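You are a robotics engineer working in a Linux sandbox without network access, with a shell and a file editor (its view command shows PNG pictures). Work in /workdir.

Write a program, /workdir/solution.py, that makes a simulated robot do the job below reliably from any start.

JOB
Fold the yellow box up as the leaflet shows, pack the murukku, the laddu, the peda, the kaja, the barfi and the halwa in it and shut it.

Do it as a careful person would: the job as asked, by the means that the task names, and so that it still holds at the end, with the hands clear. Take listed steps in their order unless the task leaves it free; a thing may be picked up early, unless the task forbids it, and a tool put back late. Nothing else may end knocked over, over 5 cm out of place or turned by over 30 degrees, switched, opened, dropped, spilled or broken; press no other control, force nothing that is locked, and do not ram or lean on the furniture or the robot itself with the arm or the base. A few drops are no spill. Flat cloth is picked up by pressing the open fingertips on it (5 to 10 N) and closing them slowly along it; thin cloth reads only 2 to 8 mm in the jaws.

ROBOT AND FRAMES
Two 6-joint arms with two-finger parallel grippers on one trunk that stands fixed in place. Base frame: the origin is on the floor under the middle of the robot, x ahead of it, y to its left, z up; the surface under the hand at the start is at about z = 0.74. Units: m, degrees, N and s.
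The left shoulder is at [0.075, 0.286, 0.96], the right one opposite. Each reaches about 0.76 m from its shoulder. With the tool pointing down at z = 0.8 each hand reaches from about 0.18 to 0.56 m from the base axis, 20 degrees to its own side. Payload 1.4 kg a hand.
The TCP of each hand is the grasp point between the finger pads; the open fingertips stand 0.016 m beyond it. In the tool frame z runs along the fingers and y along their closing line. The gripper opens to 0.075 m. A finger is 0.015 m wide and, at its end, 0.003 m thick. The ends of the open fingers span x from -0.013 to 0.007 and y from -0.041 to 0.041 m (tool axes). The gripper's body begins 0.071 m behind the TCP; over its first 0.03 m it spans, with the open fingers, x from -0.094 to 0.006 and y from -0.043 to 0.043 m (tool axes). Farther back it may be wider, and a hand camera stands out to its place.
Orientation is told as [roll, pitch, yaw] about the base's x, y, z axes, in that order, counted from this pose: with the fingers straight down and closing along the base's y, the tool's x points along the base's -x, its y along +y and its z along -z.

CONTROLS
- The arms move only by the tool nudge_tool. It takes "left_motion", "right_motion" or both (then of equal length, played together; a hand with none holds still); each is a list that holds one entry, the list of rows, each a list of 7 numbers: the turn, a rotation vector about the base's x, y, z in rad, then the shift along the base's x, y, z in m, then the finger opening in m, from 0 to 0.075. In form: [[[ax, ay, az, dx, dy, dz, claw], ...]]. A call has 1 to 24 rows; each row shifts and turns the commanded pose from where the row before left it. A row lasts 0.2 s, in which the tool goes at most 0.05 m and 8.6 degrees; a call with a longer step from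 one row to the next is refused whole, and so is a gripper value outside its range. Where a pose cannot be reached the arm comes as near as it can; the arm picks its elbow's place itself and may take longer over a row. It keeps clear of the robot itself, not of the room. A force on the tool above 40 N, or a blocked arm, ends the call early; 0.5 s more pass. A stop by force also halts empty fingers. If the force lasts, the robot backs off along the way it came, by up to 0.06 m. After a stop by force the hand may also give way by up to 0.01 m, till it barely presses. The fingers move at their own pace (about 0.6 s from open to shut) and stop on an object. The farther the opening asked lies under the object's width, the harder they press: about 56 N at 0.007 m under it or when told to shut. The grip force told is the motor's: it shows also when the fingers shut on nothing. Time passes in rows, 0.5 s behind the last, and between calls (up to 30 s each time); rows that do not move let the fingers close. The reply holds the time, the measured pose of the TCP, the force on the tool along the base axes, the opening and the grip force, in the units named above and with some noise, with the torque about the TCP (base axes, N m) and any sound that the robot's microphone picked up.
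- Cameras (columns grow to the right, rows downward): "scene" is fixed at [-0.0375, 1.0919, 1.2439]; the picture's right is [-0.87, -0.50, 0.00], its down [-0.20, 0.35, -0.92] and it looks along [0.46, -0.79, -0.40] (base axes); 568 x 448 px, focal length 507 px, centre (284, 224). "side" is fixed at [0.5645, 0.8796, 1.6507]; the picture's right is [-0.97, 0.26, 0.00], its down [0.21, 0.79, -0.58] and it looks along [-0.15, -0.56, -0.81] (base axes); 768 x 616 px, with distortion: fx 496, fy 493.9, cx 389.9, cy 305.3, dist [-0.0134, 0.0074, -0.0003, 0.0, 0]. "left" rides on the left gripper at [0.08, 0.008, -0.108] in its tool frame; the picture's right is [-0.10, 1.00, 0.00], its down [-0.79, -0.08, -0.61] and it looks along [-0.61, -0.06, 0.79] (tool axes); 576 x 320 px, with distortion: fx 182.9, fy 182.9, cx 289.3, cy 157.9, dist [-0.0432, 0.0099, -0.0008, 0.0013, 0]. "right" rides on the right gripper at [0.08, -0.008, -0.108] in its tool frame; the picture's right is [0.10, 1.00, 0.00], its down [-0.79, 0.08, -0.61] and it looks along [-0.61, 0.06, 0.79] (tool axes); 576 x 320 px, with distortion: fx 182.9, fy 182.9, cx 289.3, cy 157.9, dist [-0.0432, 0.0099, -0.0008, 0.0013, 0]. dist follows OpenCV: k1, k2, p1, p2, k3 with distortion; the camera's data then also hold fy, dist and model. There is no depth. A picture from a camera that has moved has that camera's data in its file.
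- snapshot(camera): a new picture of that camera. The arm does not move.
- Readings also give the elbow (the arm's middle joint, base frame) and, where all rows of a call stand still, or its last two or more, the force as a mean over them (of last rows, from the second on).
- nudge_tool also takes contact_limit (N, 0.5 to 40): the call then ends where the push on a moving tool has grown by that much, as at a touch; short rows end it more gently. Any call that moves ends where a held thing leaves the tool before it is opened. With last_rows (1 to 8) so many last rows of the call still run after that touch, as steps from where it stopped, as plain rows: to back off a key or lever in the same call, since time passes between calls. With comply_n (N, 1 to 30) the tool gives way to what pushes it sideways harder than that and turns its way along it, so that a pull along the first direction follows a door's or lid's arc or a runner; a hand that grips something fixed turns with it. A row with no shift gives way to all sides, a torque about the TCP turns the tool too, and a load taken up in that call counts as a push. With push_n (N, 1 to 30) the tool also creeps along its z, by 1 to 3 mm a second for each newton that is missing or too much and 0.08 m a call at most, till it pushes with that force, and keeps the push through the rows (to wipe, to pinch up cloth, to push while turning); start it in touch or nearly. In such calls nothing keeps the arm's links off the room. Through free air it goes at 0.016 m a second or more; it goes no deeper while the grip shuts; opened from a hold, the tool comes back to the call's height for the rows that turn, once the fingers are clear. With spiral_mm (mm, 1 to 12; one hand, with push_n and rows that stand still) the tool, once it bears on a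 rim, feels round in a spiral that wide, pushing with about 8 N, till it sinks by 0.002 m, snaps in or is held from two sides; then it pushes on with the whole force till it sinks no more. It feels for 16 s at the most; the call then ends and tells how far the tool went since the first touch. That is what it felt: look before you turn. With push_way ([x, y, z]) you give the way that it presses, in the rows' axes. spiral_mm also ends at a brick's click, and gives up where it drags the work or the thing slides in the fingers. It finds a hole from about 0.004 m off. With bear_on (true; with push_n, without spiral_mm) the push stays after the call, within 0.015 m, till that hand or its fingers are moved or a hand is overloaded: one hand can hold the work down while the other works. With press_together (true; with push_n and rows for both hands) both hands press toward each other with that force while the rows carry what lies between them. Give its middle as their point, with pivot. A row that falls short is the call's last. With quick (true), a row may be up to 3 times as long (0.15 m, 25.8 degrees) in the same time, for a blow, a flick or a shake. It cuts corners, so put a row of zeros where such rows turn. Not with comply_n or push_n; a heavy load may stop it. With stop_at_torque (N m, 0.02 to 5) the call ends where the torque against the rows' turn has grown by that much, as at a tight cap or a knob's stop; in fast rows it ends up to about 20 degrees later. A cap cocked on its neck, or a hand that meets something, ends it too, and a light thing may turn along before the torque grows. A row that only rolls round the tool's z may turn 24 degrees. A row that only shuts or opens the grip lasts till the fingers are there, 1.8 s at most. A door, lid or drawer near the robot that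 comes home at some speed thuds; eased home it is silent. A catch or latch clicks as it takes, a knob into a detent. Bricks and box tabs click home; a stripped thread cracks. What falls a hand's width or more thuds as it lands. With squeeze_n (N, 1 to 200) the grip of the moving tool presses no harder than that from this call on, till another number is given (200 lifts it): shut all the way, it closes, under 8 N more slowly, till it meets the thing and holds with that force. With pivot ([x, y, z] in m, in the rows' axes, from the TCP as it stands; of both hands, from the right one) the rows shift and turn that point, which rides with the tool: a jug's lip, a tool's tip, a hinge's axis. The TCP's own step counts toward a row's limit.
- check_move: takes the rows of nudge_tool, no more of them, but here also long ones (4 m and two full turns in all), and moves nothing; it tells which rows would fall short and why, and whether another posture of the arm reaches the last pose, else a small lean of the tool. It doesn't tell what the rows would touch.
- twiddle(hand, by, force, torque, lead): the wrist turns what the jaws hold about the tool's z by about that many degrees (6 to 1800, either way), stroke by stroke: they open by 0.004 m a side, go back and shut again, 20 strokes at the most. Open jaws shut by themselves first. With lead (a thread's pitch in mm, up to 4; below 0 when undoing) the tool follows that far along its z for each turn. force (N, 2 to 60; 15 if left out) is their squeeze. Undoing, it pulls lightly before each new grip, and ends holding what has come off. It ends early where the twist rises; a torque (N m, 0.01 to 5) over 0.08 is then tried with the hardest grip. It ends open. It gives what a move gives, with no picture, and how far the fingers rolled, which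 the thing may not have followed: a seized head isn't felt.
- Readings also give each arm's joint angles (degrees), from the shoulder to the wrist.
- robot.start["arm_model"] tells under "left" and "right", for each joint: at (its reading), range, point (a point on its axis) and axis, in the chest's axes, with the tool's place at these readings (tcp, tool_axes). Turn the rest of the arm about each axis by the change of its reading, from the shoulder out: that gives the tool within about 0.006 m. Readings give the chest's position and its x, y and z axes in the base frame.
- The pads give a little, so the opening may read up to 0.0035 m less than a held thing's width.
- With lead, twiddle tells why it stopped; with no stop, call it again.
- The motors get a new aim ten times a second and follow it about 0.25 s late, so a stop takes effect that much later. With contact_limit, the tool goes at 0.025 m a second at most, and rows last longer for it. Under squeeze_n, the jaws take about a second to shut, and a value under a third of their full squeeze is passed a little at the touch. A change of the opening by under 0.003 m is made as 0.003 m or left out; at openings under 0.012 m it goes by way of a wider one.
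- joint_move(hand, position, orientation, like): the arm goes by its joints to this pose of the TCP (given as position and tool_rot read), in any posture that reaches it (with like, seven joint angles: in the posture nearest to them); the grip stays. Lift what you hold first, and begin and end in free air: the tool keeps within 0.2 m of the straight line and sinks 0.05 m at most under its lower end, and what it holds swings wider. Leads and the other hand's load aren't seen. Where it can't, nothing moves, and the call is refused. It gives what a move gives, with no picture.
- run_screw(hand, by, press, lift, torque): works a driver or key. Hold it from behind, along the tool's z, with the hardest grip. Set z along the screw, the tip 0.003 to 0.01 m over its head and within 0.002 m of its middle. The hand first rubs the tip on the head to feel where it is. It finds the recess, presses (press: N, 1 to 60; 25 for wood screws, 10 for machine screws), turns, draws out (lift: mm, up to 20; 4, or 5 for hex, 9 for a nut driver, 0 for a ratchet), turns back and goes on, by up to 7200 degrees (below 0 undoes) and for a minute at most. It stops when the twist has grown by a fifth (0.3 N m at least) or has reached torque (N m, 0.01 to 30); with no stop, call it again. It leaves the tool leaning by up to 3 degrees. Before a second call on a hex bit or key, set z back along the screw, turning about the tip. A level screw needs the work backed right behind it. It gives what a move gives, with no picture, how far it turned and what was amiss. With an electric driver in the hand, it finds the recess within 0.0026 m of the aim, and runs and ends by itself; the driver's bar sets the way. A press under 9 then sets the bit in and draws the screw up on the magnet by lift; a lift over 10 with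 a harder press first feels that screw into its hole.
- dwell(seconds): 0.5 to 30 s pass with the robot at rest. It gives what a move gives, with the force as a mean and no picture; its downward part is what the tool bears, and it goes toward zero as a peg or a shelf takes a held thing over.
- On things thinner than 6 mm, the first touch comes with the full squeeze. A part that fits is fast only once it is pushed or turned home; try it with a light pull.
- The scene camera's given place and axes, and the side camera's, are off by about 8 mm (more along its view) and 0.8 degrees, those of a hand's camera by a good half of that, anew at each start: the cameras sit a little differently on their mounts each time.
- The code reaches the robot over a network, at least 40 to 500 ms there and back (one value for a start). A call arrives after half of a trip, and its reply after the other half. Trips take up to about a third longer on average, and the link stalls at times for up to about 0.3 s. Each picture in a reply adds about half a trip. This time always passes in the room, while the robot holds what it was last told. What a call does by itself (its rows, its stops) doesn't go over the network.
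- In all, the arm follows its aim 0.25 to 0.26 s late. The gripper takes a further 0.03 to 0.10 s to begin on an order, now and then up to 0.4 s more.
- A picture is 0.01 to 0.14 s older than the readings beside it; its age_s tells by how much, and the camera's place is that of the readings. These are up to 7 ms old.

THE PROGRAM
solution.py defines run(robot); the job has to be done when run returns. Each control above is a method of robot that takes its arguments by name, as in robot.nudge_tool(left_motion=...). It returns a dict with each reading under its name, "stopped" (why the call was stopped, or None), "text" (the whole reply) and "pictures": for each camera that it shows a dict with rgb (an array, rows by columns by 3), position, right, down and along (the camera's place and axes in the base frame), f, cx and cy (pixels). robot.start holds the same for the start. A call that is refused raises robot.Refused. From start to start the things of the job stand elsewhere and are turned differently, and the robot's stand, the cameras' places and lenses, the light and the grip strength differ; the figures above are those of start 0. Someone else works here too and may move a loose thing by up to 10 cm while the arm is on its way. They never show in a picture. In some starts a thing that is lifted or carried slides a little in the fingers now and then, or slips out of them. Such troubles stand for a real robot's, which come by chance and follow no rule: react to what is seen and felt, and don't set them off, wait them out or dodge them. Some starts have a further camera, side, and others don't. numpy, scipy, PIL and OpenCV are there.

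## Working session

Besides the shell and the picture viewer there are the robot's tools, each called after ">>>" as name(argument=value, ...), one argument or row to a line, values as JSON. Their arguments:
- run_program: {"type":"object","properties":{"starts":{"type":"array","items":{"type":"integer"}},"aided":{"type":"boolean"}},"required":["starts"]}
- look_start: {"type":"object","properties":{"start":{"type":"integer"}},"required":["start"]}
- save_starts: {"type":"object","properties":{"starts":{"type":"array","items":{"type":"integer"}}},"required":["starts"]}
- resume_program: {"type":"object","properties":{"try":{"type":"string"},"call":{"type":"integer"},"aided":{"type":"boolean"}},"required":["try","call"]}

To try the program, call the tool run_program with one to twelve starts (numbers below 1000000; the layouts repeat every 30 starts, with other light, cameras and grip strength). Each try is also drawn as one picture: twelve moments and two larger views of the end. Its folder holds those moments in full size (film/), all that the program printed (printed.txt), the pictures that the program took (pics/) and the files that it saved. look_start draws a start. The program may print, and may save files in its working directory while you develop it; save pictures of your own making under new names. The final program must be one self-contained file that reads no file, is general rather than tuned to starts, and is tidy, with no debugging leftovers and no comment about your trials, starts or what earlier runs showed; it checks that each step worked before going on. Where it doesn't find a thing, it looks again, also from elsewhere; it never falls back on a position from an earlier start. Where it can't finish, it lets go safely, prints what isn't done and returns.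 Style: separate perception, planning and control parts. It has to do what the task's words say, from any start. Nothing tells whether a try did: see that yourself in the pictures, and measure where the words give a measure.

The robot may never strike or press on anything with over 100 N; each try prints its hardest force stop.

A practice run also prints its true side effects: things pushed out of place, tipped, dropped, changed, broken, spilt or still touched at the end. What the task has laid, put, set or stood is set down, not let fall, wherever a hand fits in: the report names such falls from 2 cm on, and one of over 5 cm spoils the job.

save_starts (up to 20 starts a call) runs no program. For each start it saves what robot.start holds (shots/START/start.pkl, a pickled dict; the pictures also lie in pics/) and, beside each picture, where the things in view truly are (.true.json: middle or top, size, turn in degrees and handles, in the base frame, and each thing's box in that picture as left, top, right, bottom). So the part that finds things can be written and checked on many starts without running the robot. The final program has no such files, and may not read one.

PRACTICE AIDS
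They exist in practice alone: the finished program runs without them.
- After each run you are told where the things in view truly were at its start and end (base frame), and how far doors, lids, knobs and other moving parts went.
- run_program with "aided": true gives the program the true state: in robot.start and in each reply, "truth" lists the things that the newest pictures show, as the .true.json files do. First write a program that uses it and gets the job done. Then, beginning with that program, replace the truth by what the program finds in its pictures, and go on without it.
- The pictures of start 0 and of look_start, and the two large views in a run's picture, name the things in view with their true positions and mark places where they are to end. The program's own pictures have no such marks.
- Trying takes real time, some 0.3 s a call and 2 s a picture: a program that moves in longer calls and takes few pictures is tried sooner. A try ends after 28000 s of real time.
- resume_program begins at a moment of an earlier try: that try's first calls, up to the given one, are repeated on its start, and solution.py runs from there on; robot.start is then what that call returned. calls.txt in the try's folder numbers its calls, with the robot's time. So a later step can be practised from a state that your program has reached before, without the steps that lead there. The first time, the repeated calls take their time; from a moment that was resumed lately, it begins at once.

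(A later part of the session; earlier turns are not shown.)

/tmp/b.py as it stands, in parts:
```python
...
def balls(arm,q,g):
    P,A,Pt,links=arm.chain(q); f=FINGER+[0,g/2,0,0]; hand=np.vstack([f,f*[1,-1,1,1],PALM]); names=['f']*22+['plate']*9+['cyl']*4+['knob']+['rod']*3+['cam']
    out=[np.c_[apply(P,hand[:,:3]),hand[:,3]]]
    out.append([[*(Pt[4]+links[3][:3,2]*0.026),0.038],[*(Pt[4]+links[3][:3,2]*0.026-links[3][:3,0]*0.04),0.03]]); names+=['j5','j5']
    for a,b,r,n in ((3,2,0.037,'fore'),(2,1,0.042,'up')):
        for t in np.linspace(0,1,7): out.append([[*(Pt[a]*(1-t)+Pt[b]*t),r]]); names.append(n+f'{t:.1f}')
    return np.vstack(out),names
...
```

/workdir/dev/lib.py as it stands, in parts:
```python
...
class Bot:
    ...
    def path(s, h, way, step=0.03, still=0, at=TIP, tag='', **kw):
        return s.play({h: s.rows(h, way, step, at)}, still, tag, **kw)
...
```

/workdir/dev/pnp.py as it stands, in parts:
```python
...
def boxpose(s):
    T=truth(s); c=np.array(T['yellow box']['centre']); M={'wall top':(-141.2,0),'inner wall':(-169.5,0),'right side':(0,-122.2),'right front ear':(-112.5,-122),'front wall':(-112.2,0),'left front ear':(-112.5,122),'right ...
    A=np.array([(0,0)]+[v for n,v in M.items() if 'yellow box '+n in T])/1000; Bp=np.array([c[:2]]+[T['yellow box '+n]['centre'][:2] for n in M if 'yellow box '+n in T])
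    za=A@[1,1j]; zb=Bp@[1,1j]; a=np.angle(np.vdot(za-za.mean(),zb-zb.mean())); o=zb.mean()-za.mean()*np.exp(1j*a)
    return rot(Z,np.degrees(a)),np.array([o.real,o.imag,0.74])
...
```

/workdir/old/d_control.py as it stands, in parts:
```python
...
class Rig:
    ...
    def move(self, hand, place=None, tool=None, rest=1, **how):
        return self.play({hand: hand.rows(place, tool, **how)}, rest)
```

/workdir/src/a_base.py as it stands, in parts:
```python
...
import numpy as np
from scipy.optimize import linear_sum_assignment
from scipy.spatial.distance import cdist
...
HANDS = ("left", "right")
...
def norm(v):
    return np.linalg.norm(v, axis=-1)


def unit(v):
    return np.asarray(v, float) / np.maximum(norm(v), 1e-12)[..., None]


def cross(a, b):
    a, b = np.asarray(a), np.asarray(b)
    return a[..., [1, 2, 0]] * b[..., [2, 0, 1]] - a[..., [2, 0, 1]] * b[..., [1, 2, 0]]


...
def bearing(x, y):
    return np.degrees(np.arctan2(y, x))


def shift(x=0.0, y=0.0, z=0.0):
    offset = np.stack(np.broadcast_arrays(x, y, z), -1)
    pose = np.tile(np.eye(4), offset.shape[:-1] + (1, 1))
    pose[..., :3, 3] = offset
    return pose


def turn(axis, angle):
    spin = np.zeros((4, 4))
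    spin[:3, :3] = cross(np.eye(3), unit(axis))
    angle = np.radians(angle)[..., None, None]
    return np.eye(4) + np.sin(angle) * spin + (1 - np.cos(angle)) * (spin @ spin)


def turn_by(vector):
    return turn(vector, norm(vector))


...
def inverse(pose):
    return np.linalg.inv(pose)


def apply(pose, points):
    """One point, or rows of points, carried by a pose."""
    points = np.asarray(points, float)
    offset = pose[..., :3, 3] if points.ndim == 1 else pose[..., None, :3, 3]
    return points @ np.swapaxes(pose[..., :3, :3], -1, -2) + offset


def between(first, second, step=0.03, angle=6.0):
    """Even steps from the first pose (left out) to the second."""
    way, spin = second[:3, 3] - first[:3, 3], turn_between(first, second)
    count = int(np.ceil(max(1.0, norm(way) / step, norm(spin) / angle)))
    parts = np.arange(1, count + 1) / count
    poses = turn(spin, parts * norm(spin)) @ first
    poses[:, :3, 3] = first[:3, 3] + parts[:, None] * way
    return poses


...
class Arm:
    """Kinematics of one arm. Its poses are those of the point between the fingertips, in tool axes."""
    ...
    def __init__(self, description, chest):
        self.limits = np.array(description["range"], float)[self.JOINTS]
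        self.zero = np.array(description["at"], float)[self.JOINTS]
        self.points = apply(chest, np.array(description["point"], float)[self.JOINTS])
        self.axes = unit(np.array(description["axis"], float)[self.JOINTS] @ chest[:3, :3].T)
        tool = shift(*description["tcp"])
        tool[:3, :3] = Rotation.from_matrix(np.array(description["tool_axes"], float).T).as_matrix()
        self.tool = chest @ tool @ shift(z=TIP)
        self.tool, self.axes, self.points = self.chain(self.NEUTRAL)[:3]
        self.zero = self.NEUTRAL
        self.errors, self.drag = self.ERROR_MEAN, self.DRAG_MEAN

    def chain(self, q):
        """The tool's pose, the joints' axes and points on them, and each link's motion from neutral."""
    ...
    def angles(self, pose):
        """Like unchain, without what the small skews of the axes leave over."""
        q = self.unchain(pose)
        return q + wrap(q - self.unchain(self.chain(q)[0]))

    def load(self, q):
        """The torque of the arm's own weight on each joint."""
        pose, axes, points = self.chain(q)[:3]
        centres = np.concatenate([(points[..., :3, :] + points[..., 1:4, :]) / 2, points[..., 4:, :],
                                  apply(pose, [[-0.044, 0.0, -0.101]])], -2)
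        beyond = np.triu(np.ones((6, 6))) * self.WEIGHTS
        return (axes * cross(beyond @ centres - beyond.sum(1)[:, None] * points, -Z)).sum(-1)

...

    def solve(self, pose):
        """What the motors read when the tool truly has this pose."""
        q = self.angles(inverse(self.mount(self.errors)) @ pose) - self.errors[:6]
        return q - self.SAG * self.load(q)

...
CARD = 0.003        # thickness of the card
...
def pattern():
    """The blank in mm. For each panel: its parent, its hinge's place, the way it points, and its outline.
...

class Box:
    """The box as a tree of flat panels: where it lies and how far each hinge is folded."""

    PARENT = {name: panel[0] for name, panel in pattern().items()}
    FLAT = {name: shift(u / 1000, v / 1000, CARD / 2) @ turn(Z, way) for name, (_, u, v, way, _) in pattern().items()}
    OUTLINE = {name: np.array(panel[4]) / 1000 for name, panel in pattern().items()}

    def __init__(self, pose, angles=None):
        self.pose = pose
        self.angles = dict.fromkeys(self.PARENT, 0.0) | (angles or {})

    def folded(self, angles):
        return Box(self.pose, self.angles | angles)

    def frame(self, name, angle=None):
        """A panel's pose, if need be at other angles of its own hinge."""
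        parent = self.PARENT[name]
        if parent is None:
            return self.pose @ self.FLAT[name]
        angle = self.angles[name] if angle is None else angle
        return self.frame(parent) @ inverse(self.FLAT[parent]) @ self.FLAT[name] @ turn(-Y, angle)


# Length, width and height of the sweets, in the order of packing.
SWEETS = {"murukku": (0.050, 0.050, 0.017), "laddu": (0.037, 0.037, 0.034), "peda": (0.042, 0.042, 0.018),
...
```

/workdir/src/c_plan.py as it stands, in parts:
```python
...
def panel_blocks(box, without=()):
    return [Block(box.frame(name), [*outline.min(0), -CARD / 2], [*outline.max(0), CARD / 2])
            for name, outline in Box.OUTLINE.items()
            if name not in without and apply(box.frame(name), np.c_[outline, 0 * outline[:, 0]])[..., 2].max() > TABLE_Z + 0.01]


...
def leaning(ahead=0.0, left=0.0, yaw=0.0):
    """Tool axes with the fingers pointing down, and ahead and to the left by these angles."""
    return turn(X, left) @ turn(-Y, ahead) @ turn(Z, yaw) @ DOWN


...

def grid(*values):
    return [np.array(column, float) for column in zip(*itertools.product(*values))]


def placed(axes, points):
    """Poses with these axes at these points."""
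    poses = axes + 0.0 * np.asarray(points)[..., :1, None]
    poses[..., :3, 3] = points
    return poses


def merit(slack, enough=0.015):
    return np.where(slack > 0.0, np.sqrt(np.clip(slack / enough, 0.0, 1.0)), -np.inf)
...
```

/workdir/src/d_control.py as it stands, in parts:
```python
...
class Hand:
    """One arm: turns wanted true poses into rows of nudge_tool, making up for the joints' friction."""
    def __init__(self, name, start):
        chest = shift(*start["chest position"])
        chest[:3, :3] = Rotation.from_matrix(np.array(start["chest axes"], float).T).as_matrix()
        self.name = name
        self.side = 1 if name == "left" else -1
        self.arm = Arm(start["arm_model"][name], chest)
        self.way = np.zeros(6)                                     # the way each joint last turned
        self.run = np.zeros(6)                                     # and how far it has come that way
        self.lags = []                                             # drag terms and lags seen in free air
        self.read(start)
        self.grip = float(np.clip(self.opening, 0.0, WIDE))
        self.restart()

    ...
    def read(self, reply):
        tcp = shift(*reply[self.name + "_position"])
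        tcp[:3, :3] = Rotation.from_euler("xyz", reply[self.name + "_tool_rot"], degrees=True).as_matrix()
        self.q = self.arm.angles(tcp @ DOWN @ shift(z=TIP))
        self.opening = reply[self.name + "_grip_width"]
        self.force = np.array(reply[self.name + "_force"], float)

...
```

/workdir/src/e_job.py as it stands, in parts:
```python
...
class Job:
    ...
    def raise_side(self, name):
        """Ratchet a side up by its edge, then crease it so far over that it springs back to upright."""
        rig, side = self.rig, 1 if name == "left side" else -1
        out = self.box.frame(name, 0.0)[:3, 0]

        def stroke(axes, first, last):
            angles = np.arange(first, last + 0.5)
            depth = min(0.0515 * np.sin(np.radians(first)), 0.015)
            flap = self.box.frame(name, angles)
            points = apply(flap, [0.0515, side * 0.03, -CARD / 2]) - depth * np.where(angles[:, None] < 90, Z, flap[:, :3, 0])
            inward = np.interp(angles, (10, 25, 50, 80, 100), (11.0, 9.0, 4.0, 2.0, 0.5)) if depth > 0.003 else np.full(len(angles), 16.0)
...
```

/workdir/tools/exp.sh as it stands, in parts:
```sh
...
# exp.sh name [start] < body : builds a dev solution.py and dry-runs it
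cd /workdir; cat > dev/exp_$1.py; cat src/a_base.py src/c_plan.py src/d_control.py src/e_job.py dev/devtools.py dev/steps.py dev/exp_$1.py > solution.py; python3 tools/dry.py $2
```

View /workdir/view/a.png

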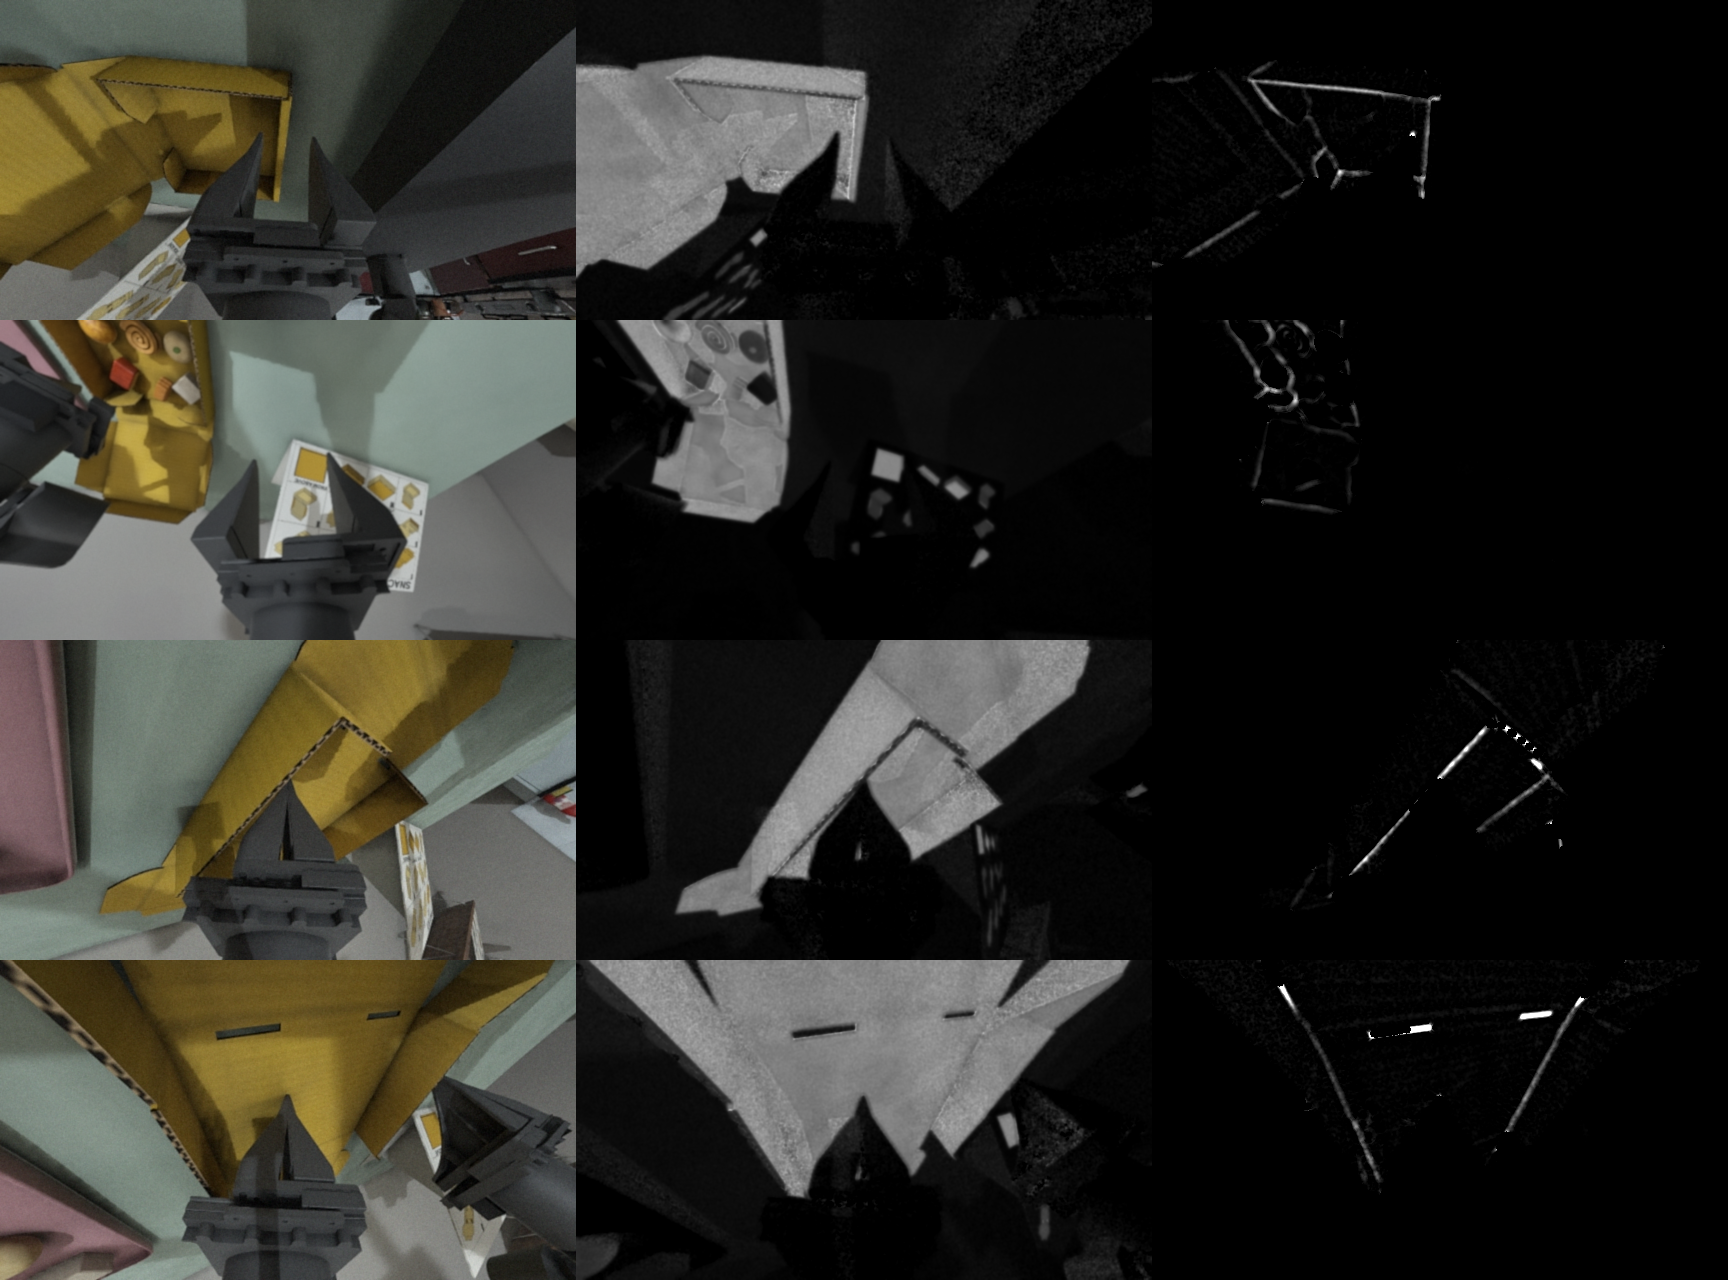

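```bash
cd /workdir
python3 - <<'E'
import glob,pickle,cv2,numpy as np,json,collections
np.set_printoptions(precision=2,suppress=True,linewidth=200)
S=collections.defaultdict(list); crops=collections.defaultdict(list)
for s in range(30):
    d=pickle.load(open(f'shots/{s}/start.pkl','rb'))
    for cam in ('left','right'):
        rgb=d['pictures'][cam]['rgb']; L=np.log(cv2.GaussianBlur(rgb.astype(np.float32),(0,0),1.0)+4); a=L[...,0]-L[...,1]; b=L[...,2]-L[...,1]
        tab=(a<-0.06)&(b<0.05)&(L[...,1]>3.8); t=np.array([np.median(a[tab]),np.median(b[tab]),np.median(L[...,1][tab])]); S['table'].append(t)
        F=np.dstack([a,b,L[...,1]])-t
        S['table px'].extend(F[tab][::500]); S['card px'].extend(F[cv2.erode((b<-0.6).astype(np.uint8),np.ones((25,25)))>0][::200]); S['grip px'].extend(F[290:315,250:330].reshape(-1,3)[::100])
        for th in json.load(open(glob.glob(f'shots/{s}/pics/*{cam}.true.json')[0]))['things']:
            if 'box' in th and not th['name'].startswith('yellow'):
                x0,y0,x1,y1=th['box']; cx,cy=(x0+x1)//2,(y0+y1)//2
                if th['name']=='pink tray': m=F[y0:y1,x0:x1].reshape(-1,3); S['tray px'].extend(m[(m[:,0]>.3)&(m[:,1]>0)][::100])
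                elif cy<125 or abs(cx-288)>150:
                    S[th['name']].append(np.median(F[max(cy-4,0):cy+5,max(cx-4,0):cx+5].reshape(-1,3),0))
for k,v in S.items(): v=np.array(v); print(f'{k:10s}',len(v),'a',np.percentile(v[:,0],[1,10,50,90,99]),'b',np.percentile(v[:,1],[1,10,50,90,99]),'L',np.percentile(v[:,2],[1,50,99]))
ims=[pickle.load(open(f'runs/047_start9/snap0{n}.pkl','rb'))[1]['rgb'][:200,110:470,::-1] for n in (327,344,352,360,368,376)]
cv2.imwrite('view/a.png',cv2.resize(np.vstack([np.hstack(ims[:3]),np.hstack(ims[3:])]),None,fx=1.4,fy=1.4,interpolation=cv2.INTER_CUBIC))
E
```

```text
table      60 a [-0.14 -0.11 -0.09 -0.07 -0.06] b [-0.16 -0.14 -0.11 -0.08 -0.05] L [4.47 4.7  4.97]
table px   6243 a [-0.03 -0.02  0.    0.02  0.07] b [-0.05 -0.03  0.    0.03  0.1 ] L [-0.72  0.    0.44]
card px    3622 a [0.24 0.26 0.28 0.31 0.33] b [-0.93 -0.87 -0.8  -0.74 -0.69] L [-0.8  -0.08  0.33]
grip px    1200 a [0.03 0.05 0.07 0.1  0.12] b [0.02 0.05 0.09 0.12 0.14] L [-1.77 -0.77 -0.3 ]
murukku    30 a [0.37 0.38 0.4  0.42 0.44] b [-0.59 -0.57 -0.54 -0.46 -0.44] L [-0.72 -0.19  0.04]
tray px    1999 a [0.3  0.33 0.37 0.41 0.49] b [0.02 0.06 0.09 0.13 0.14] L [-1.01 -0.34  0.13]
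dishcloth  20 a [0.06 0.24 0.32 0.46 0.54] b [-0.28 -0.21 -0.08 -0.03 -0.02] L [-1.29 -0.36 -0.09]
laddu      26 a [0.37 0.37 0.42 0.45 0.46] b [-0.84 -0.83 -0.77 -0.7  -0.68] L [-0.51  0.01  0.36]
peda       5 a [0.17 0.17 0.18 0.2  0.2 ] b [-0.2  -0.19 -0.18 -0.17 -0.17] L [0.11 0.25 0.4 ]
barfi      3 a [0.1  0.11 0.12 0.13 0.13] b [0.02 0.02 0.02 0.03 0.03] L [0.24 0.38 0.49]
kaja       3 a [0.47 0.48 0.5  0.52 0.52] b [-0.62 -0.62 -0.61 -0.53 -0.51] L [-0.65 -0.42 -0.1 ]
```

View /workdir/view/a.png

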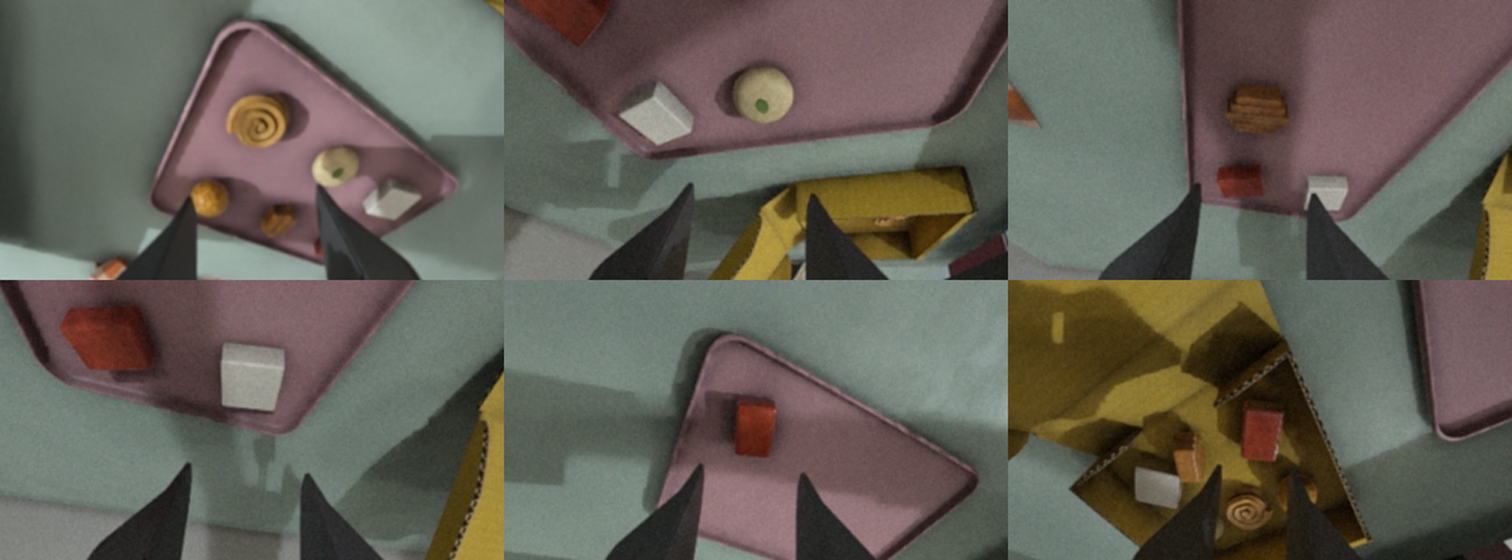

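```bash
cd /workdir && python3 - <<'E'
p='src/a_base.py'; s=open(p).read()
a=s.index("class Box:"); b=s.index("# Length, width and height of the sweets")
s=s[:a]+'''def edge_samples(step=7.0):
    """Points along the panels' outlines: the panel's number, the place and the way out of the panel."""
    samples = []
    for number, (*_, outline) in enumerate(pattern().values()):
        outline = np.array(outline)
        for start, end in zip(outline, np.roll(outline, -1, 0)):
            out, count = unit((end - start)[::-1] * [1, -1]), int(norm(end - start) / step)
            out *= np.sign(out @ (start - outline.mean(0)))
            samples += [(number, *(start + (end - start) * (k + 0.5) / count) / 1000, *out) for k in range(count)]
    return np.array(samples)


class Box:
    """The box as a tree of flat panels: where it lies and how far each hinge is folded."""

    PANELS = list(pattern())
    PARENT = {name: panel[0] for name, panel in pattern().items()}
    FLAT = {name: shift(u / 1000, v / 1000, CARD / 2) @ turn(Z, way) for name, (_, u, v, way, _) in pattern().items()}
    OUTLINE = {name: np.array(panel[4]) / 1000 for name, panel in pattern().items()}
    SAMPLES = edge_samples()
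    OWNERS = SAMPLES[:, 0].astype(int)

    def __init__(self, pose, angles=None):
        self.pose = pose
        self.angles = dict.fromkeys(self.PANELS, 0.0) | (angles or {})

    def folded(self, angles):
        return Box(self.pose, self.angles | angles)

    def at(self, pose):
        return Box(pose, self.angles)

    @classmethod
    def hangs_on(cls, name, hinges):
        return name is not None and (name in hinges or cls.hangs_on(cls.PARENT[name], hinges))

    @classmethod
    def moved_by(cls, hinges):
        """Which of the edge samples these hinges move."""
        return np.array([cls.hangs_on(name, hinges) for name in cls.PANELS])[cls.OWNERS]

    def frame(self, name, angle=None):
        """A panel's pose, if need be at other angles of its own hinge."""
        parent = self.PARENT[name]
        if parent is None:
            return self.pose @ self.FLAT[name]
        angle = self.angles[name] if angle is None else angle
        return self.frame(parent) @ (inverse(self.FLAT[parent]) @ self.FLAT[name]) @ turn(-Y, angle)

    def frames(self):
        return np.stack(np.broadcast_arrays(*map(self.frame, self.PANELS)), -3)

    def edges(self, chosen=slice(None)):
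        """The edge samples' places, their ways out of their panels, and the panels' normals."""
        frames, (_, r, t, out_r, out_t) = self.frames()[..., self.OWNERS[chosen], :3, :], self.SAMPLES[chosen].T[..., None]
        return frames[..., 3] + r * frames[..., 0] + t * frames[..., 1], out_r * frames[..., 0] + out_t * frames[..., 1], frames[..., 2]

    def corners(self, name):
        return apply(self.frame(name), np.pad(self.OUTLINE[name], ((0, 0), (0, 1))))


'''+s[b:]
s=s.replace('''    def solve(self, pose):''','''    def camera(self, q, way=0.0, errors=None):
        """The true pose of the hand's camera."""
        errors = self.errors if errors is None else errors
        return self.pose(q, way, errors) @ placed(turn_by(errors[14:]) @ self.eye, self.eye[:3, 3] + errors[11:14])

    def solve(self, pose):''')
s=s.replace('''        self.errors, self.drag = self.ERROR_MEAN, self.DRAG_MEAN
''','''        self.errors, self.drag = self.ERROR_MEAN, self.DRAG_MEAN
        self.eye = np.eye(4)                                       # the camera's pose in the tool
''')
pl='''def placed(axes, points):
    """Poses with these axes at these points."""
    poses = axes + 0.0 * np.asarray(points)[..., :1, None]
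    poses[..., :3, 3] = points
    return poses


'''
gr='''def grid(*values):
    return [np.array(column, float) for column in zip(*itertools.product(*values))]


'''
s=s.replace("def between(first",pl+gr+"def between(first")
open(p,'w').write(s)
p='src/c_plan.py'; s=open(p).read(); s=s.replace(pl,'').replace(gr,'')
s=s.replace("apply(box.frame(name), np.c_[outline, 0 * outline[:, 0]])[..., 2]","box.corners(name)[..., 2]")
open(p,'w').write(s)
p='src/d_control.py'; s=open(p).read()
s=s.replace('''        self.read(start)
''','''        self.read(start)
        self.arm.eye = inverse(self.arm.chain(self.q)[0]) @ told_pose(start["pictures"][name])
''')
open(p,'w').write(s)
E
cat > src/b_see.py <<'E'
# ======================================================================== perception

# Colours as log(red / green) and log(blue / green).
TINTS = [("table", -0.09, -0.11), ("tray", 0.28, -0.02), ("tray", 0.42, 0.0), ("white", 0.0, -0.05), ("cream", 0.09, -0.29),
         ("red", 0.8, -0.15), ("brown", 0.31, -0.62), ("brown", 0.34, -0.88), ("brown", 0.44, -0.7),
         ("card", 0.14, -0.72), ("card", 0.19, -0.92), ("card", 0.25, -1.2)]
SWEET_TINTS = {"murukku": ("brown", 0.31, -0.65), "laddu": ("brown", 0.33, -0.87), "kaja": ("brown", 0.42, -0.68),
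               "peda": ("cream", 0.09, -0.29), "barfi": ("white", 0.02, -0.08), "halwa": ("red", 0.8, -0.15)}
STAND_EDGE = (0.16, 0.84)       # x and z of the lower front edge of the robot's stand
WOBBLE = np.array([0.0007] * 3 + [0.17] * 3)    # how far a camera may be off its calibrated pose


def told_pose(picture):
    pose = shift(*picture["position"])
    pose[:3, :3] = Rotation.from_matrix(np.array([picture["right"], picture["down"], picture["along"]], float).T).as_matrix()
    return pose


def twist(first, second):
    """The small motion between two poses, as a shift and a turn (rad) about the base's origin."""
    motion = second @ inverse(first)
    return np.concatenate([motion[..., :3, 3], motion[..., [2, 0, 1], [1, 2, 0]]], -1)


def twists(function, values, spreads):
    """How the pose that a function gives moves when each value changes by its spread."""
    return twist(function(values), np.array([function(values + 1e-4 * step) for step in np.diag(spreads)])) / 1e-4


class View:
    """A picture of a hand's camera. Balls (x, y, z, radius) cover what the other arm hides."""

    def __init__(self, picture, arm, way, opening, balls):
        self.arm, self.way = arm, way
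        self.q = arm.angles(told_pose(picture) @ inverse(arm.eye))
        self.focal, self.centre = np.array([picture["f"], picture["fy"]]), np.array([picture["cx"], picture["cy"]]) - 0.5
        self.distortion = np.array(picture["dist"], float)
        self.wobble = np.zeros(6)
        self.settle()
        red, green, blue = cv2.split(cv2.GaussianBlur(np.asarray(picture["rgb"], np.float32), (0, 0), 0.8) + 4.0)
        self.tint = np.log(np.dstack([red / green, blue / green]))
        cast = self.tint - TINTS[0][1:]
        cast = cast[(cast[..., 0] < 0.045) & (norm(cast) < 0.09)]
        self.tint -= np.median(cast, 0) if len(cast) > 8000 else 0.0
        self.seen = self.unhidden(opening, balls)
        self.chroma = red - blue
        self.yellow = np.where(self.tint[..., 1] < -0.48, 1.0, -1.0) * self.seen
        disc = cv2.getStructuringElement(cv2.MORPH_ELLIPSE, (9, 9))
        self.grooves = cv2.morphologyEx(np.log(np.maximum(self.chroma, 4.0)), cv2.MORPH_BLACKHAT, disc)
        self.grooves *= cv2.morphologyEx(self.yellow, cv2.MORPH_CLOSE, disc) > 0.0

    def camera(self, errors, wobble):
        return self.arm.camera(self.q, self.way, errors) @ shift(*wobble[:3]) @ turn_by(wobble[3:])

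    def settle(self):
        self.pose = self.camera(self.arm.errors, self.wobble)

    def unhidden(self, opening, balls):
        mask = np.ones(self.tint.shape[:2], np.uint8)
        finger = np.array([(0.004, 0, 0.002), (-0.01, 0, 0.002), (0.006, 0.022, -0.076), (0.006, 0, -0.076), (-0.09, 0, -0.071),
                           (-0.09, 0.02, -0.076)]) + opening / 2 * Y
        palm = np.transpose(grid((0.006, -0.05), (-0.046, 0.046), (-0.073, -0.136)))
        for part in (finger, finger * [1, -1, 1], palm):
            cv2.fillConvexPoly(mask, cv2.convexHull(self.pixels(apply(self.arm.pose(self.q, self.way), part)).astype(np.int32)), 0)
        for ball in balls[apply(inverse(self.pose), balls[:, :3])[:, 2] > 0.02]:
            rim = ball[:3] + (ball[3] + 0.008) * unit(np.transpose(grid(*[(-1, 0, 1)] * 3)))
            cv2.fillConvexPoly(mask, cv2.convexHull(self.pixels(rim).astype(np.int32)), 0)
        return cv2.erode(mask, np.ones((13, 13), np.uint8), borderValue=0).astype(np.float32)

    def pixels(self, points):
        local = (points - self.pose[:3, 3]) @ self.pose[:3, :3]
        x, y = np.moveaxis(local[..., :2] / np.maximum(local[..., 2:], 0.2 * norm(local)[..., None]), -1, 0)
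        (k1, k2, p1, p2, k3), square = self.distortion, np.minimum(x * x + y * y, 4.0)
        gain = 1.0 + square * (k1 + square * (k2 + square * k3))
        return self.centre + self.focal * np.stack([x * gain + 2 * p1 * x * y + p2 * (square + 2 * x * x),
                                                    y * gain + 2 * p2 * x * y + p1 * (square + 2 * y * y)], -1)

    def point(self, pixel, height):
        """What a pixel shows if it lies at that height."""
        flat = cv2.undistortPoints(((pixel - self.centre) / self.focal).reshape(1, 1, 2), np.eye(3), self.distortion)
        ray = self.pose[:3, :3] @ np.r_[flat.ravel(), 1.0]
        return self.pose[:3, 3] + ray * (height - self.pose[2, 3]) / min(ray[2], -1e-3)

    def sample(self, image, points, order=0):
        return map_coordinates(image, np.moveaxis(self.pixels(points)[..., ::-1], -1, 0), order=order)

    @functools.cached_property
    def labels(self):
        return cdist(self.tint.reshape(-1, 2), [tint[1:] for tint in TINTS]).argmin(1).reshape(self.seen.shape)

    def coloured(self, colour):
        return np.array([tint[0] == colour for tint in TINTS], np.uint8)[self.labels] * (self.seen > 0.0)

    def outlines(self, box, chosen):
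        """Edge samples on the panels' near faces, their ways out, a pixel's step across them, and which face upward."""
        points, outward, normals = box.edges(chosen)
        rays = points - self.pose[:3, 3]
        across = unit(cross(rays, cross(outward, normals)))
        across *= (np.sign((across * outward).sum(-1)) * norm(rays) / self.focal[0])[..., None]
        rims = (outward[..., 2] > 0.6) & box.moved_by(("left side", "right side"))[chosen]
        return points - CARD / 2 * np.sign((normals * rays).sum(-1))[..., None] * normals, points, outward, across, rims


def evidence(view, box, chosen, slack):
    """For each edge sample: 1 where the picture shows it within so many pixels, -1 where it shows no card."""
    faces, middles, outward, across, rims = view.outlines(box, chosen)
    inside = view.sample(view.yellow, faces - slack * norm(across)[..., None] * outward)
    shown = (inside > 0.0) & (view.sample(view.yellow, faces + (slack + 1.0) * across) < 0.0)
    if rims.any():
        grooves = cv2.dilate(view.grooves, np.ones((int(slack) // 2 * 2 + 1,) * 2, np.uint8))
        shown = np.maximum(shown, rims * np.clip(view.sample(grooves, middles) / 0.3, 0.0, 1.5))
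    return shown - 1.0 * (inside < 0.0)


def match_edges(view, box, chosen, reach):
    """Look for the box's outline and rims within so many pixels.

    Gives the samples that should show, their places, a pixel's step across them and how many steps off they
    were found (nan if not at all).
    """
    faces, middles, _, across, rims = view.outlines(box, chosen)
    covered = np.zeros(view.seen.shape, np.uint8)
    for name in Box.PANELS:
        cv2.fillPoly(covered, [(8 * view.pixels(box.corners(name))).astype(np.int32)], 1, shift=3)
    outer = view.sample(covered, faces + 4.0 * across) == 0
    rise = (STAND_EDGE[1] - faces[:, 2]) / (view.pose[2, 3] - faces[:, 2])
    clear = faces[:, 0] + rise.clip(0.0, 1.0) * (view.pose[0, 3] - faces[:, 0]) > STAND_EDGE[0] + 0.015
    used = (outer | rims) & clear & (view.sample(view.seen, faces + 4.0 * across) * view.sample(view.seen, faces - 3.0 * across) > 0.0)
    points, across, outer = np.where(outer[:, None], faces, middles)[used], across[used], outer[used]
    steps = np.arange(-reach - 3.0, reach + 4.1, 0.5)
    lines = points[:, None] + steps[:, None] * across[:, None]
    yellow, chroma, grooves = view.sample(view.yellow, lines), view.sample(view.chroma, lines, 1), view.sample(view.grooves, lines, 1)
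    response = np.where(outer[:, None], (chroma[:, 4:-10] - chroma[:, 8:-6]) / 8.0, grooves[:, 6:-8] / 0.15)
    valid = ~outer[:, None] | (yellow[:, 2:-12] > 0.0) & (yellow[:, 14:] < 0.0)
    before, middle, after = response[:, :-2], response[:, 1:-1], response[:, 2:]
    peaks = valid[:, 1:-1] & (middle > 1.0) & (middle >= before) & (middle > after)
    best = np.arange(len(points)), (peaks * middle * np.exp(-(steps[7:-9] / reach) ** 2)).argmax(1)
    offsets = (steps[7:-9] + 0.25 * (before - after) / np.minimum(before + after - 2 * middle, -1e-6))[best]
    return np.flatnonzero(chosen)[used], points, across, np.where(peaks[best], offsets, np.nan)


def fit_box(views, box, spreads, reaches, chosen=None, calibrate=False):
    """Fit the box's pose, the hinges that are given a spread and, if asked, the arms' errors to the pictures.

    Gives the box and, for each edge sample, how often it should have shown and how often it did.
    """
    chosen = np.ones(len(Box.OWNERS), bool) if chosen is None else chosen
    arms = list(dict.fromkeys(view.arm for view in views)) if calibrate else []
    scale, start = np.r_[0.03, 0.03, 10.0, list(spreads.values())], box
    moved = np.transpose([np.ones(len(chosen))] * 3 + [Box.moved_by((name,)) for name in spreads])
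    state = np.concatenate([0.0 * scale] + [(arm.errors - Arm.ERROR_MEAN) / Arm.ERROR_SPREAD for arm in arms]
                           + [view.wobble / WOBBLE for view in views])
    own, *slots = np.split(np.arange(len(state)), np.cumsum([len(scale)] + [17] * len(arms) + [6] * (len(views) - 1)))
    slots, sways = dict(zip(arms + views, slots)), {}
    for view in views:
        sways[view] = np.zeros((len(state), 6))
        sways[view][slots[view]] = twists(functools.partial(view.camera, view.arm.errors), view.wobble, WOBBLE)
        if calibrate:
            sways[view][slots[view.arm]] = twists(functools.partial(view.camera, wobble=view.wobble), view.arm.errors, Arm.ERROR_SPREAD)
    for reach in reaches:
        motions = np.r_[twists(lambda move: shift(*move[:2]) @ box.pose @ turn(Z, move[2]), np.zeros(3), scale[:3]),
                        np.reshape([twists(lambda angle: box.frame(name, angle[0]), np.zeros(1), [spread]) for name, spread in spreads.items()], (-1, 6))]
        slopes, misses, due, shown = [], [], np.zeros(len(chosen)), np.zeros(len(chosen))
        for view in views:
            samples, points, across, offsets = match_edges(view, box, chosen, reach)
            pulls = np.c_[across, cross(points, across)] / norm(across)[:, None] ** 2
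            slope = -pulls @ sways[view].T
            slope[:, own] = pulls @ motions.T * moved[samples]
            slopes.append(slope[np.isfinite(offsets)])
            misses.append(offsets[np.isfinite(offsets)])
            due[samples] += 1
            shown[samples] += np.abs(offsets) < 2.0
        slopes, misses, noise = np.concatenate(slopes), np.concatenate(misses), max(0.5, reach / 6)
        step = np.zeros(len(state))
        for width in (4.0, 3.0, 2.0, 1.0, 1.0, 1.0):
            weighted = slopes.T / (1.0 + ((misses - slopes @ step) / (noise * width)) ** 2) / (2.0 * noise) ** 2
            step = np.linalg.solve(weighted @ slopes + np.eye(len(state)), weighted @ misses - state)
        state = state + step
        x, y, yaw, *folds = state[own] * scale
        box = Box(shift(x, y) @ start.pose @ turn(Z, yaw), start.angles | {name: start.angles[name] + fold for name, fold in zip(spreads, folds)})
        for arm in arms:
            arm.errors = Arm.ERROR_MEAN + Arm.ERROR_SPREAD * state[slots[arm]]
        for view in views:
            view.wobble = WOBBLE * state[slots[view]]
            view.settle()
    return box, due, shown


def search_box(views, box, chosen, reach):
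    """The box's pose on a coarse grid round the one given that fits the pictures best."""
    chosen = chosen & (np.arange(len(chosen)) % 6 == 0)
    for step, count, slack in ((0.02, int(reach / 0.02), 12.0), (0.007, 3, 5.0)):
        x, y, yaw = grid(*[step * np.arange(-count, count + 1)] * 2, 350.0 * step * np.arange(-4, 5))
        poses = shift(x, y) @ box.pose @ turn(Z, yaw)
        box = box.at(poses[sum(evidence(view, box.at(poses), chosen, slack).sum(1) for view in views).argmax()])
    return box


def find_box(views, box, doubts):
    """Find the box near where it should be, or else anywhere about. Gives None if the pictures don't fit.

    Each doubt gives, for some hinges, rows of angles that they may have.
    """
    doubted = [name for doubt in doubts for name in doubt]
    sure = ~Box.moved_by(doubted)
    spreads = {name: 6.0 if name in doubted else 2.0 for name, angle in box.angles.items() if name in doubted or angle > 8.0}
    for wide in (False, True):
        found = fit_box(views, search_box(views, box, sure, 0.12) if wide else box, {}, (12, 8, 5, 3), sure)[0]
        for doubt in doubts:
            scores = sum(evidence(view, found.folded(doubt), Box.moved_by(doubt), slack).sum(1) for view in views for slack in (2.0, 5.0))
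            found = found.folded({name: angles[scores.argmax()] for name, angles in doubt.items()})
        found, due, shown = fit_box(views, found, spreads, (6, 4, 3, 3))
        find_box.log = (wide, due, shown)  # DEV
        if shown.sum() > max(40.0, 0.6 * due.sum()):
            return found
    return None


E
sed -i 's/^from scipy.optimize import linear_sum_assignment/from scipy.ndimage import map_coordinates\nfrom scipy.optimize import linear_sum_assignment/' src/a_base.py
cat > tools/src.py <<'E'
import sys,os,pickle,time,glob
sys.path.insert(0,'/workdir/tools'); from rect import truth
for f in sorted(glob.glob('/workdir/src/*.py')): exec(compile(open(f).read(),f,'exec'))
np.set_printoptions(precision=1,suppress=True,linewidth=220)
def draw(view,box,reach=3):
    im=cv2.resize(view.rgb[...,::-1],None,fx=1.5,fy=1.5,interpolation=cv2.INTER_CUBIC); im[cv2.resize(view.seen,None,fx=1.5,fy=1.5)<.5]//=2
    s,p,a,o=match_edges(view,box,np.ones(len(Box.OWNERS),bool),reach)
    for px,d in zip(view.pixels(p),o): cv2.circle(im,tuple(((px+.5)*1.5-.5).round().astype(int).tolist()),1,(255,80,0) if abs(d)<2 else (0,0,255),-1)
    return im
_v=View.__init__
def _vi(s,p,*a): _v(s,p,*a); s.rgb=p['rgb']
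View.__init__=_vi
def sheet(ims,c=2,f='view/a.png',scale=1):
    ims=list(ims)+[ims[0]*0]*(-len(ims)%c); cv2.imwrite('/workdir/'+f,cv2.resize(np.vstack([np.hstack(ims[i:i+c]) for i in range(0,len(ims),c)]),None,fx=scale,fy=scale,interpolation=cv2.INTER_AREA))
def xyw(P): return np.array([P[0,3]*1000,P[1,3]*1000,bearing(*P[:2,0])])
E
cat > /tmp/t.py <<'E'
exec(open('/workdir/tools/src.py').read())
for s in (0,9):
    st,D=pickle.load(open(f'runs/004_start{s}/cal.pkl','rb')); errs,Rb,c=pickle.load(open(f'dev/cal{s}.pkl','rb'))
    ref={}
    for sel in (range(30),range(0,8),range(8,16),range(16,24),range(24,29)):
        H={n:Hand(n,st) for n in HANDS}; t=time.time()
        V=[View(p,H[h].arm,0.,r[h+'_grip_width'],np.zeros((0,4))) for k,(h,r,p,_,_) in enumerate(D) if k%30 in sel]; t1=time.time()
        box,due,shown=fit_box(V,Box(shift(c[0]+.02,c[1]-.02,.74)@turn(Z,bearing(*Rb[:2,0])+4)),{},(30,24,16,10,6,4,3,3),calibrate=True)
        print(s,len(V),'box err',xyw(box.pose)-[c[0]*1000,c[1]*1000,bearing(*Rb[:2,0])],f'{shown.sum()/due.sum():.2f} t {t1-t:.1f} {time.time()-t1:.1f} wob',np.std([v.wobble/WOBBLE for v in V],0),end=' ')
        for n,h in H.items():
            e=errs[n].copy(); i=[0,1,2,3,4,5,9,10,14,15,16]; e[i]=np.degrees(e[i]); q=h.arm.solve(shift(*grid((.3,.42),(.05,.2)),.76)[:,None]@leaning(20.,-h.side*10.,np.array([-70.,0,70]))).reshape(-1,6)
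            d=(h.arm.pose(q)-h.arm.pose(q,0.,ref.get(n,e)))[:,:3,3]*1000-(0 if n not in ref else (box.pose-ref['b'])[:3,3]*1000); print(n[0],d.mean(0),d.std(0).max().round(1),end=' ')
        if not ref: ref={n:h.arm.errors for n,h in H.items()}|{'b':box.pose}
        print()
sheet([draw(v,box) for v in V[3:7]])
E
python3 /tmp/t.py
```

```text
0 60 box err [-4.8 -1.5  0. ] 0.97 t 1.2 4.4 wob [0.4 0.5 0.5 0.6 0.7 0.6] l [-5.  -1.3 -0.4] 0.1 r [-4.7 -1.5 -0.3] 0.1 
0 16 box err [-4.5 -1.5  0. ] 0.97 t 0.3 0.9 wob [0.3 0.4 0.5 0.5 0.5 0.6] l [ 0.2  0.4 -0.2] 0.1 r [ 0.3  0.1 -0.9] 0.4 
0 16 box err [-5.4 -2.1 -0.1] 0.97 t 0.2 0.9 wob [0.3 0.4 0.4 0.5 0.5 0.5] l [0.5 0.5 0.7] 0.1 r [ 0.8  0.2 -0.9] 0.1 
0 16 box err [-3.9 -0.6  0.1] 0.97 t 0.2 0.9 wob [0.3 0.3 0.4 0.4 0.7 0.6] l [-0.2 -0.5  0.8] 0.4 r [-0.5 -0.5  0.2] 0.4 
0 10 box err [-3.9 -0.9 -0. ] 0.97 t 0.1 0.6 wob [0.2 0.3 0.3 0.5 0.5 0.5] l [-0.4 -0.6  0.8] 0.3 r [-0.5 -0.3  0.5] 0.5 
9 60 box err [ 8.8 -1.2  0. ] 0.97 t 0.8 4.4 wob [0.4 0.5 0.5 0.5 0.6 0.5] l [ 8.9 -1.1  0. ] 0.0 r [ 8.8 -1.2 -0.2] 0.1 
9 16 box err [ 8.9 -1.5 -0.1] 0.97 t 0.2 1.0 wob [0.4 0.3 0.5 0.3 0.5 0.5] l [ 0.4 -0.1 -0.7] 0.1 r [-0.4  1.   0.5] 0.3 
9 16 box err [ 8.5 -2.   0.1] 0.97 t 0.2 1.0 wob [0.3 0.5 0.4 0.6 0.4 0.5] l [ 0.3  0.3 -0.2] 0.2 r [ 0.3  0.  -0.3] 0.2 
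9 16 box err [ 9.3 -0.8  0.1] 0.98 t 0.2 1.0 wob [0.3 0.4 0.3 0.4 0.6 0.4] l [-0.5  0.3  0.3] 0.2 r [ 0.1 -0.5 -0.6] 0.3 
9 10 box err [10.3 -0.2  0.1] 0.97 t 0.1 0.6 wob [0.3 0.3 0.3 0.6 0.4 0.4] l [-0.9 -1.   1.6] 0.3 r [-0.1  0.1  1.7] 0.2 
```

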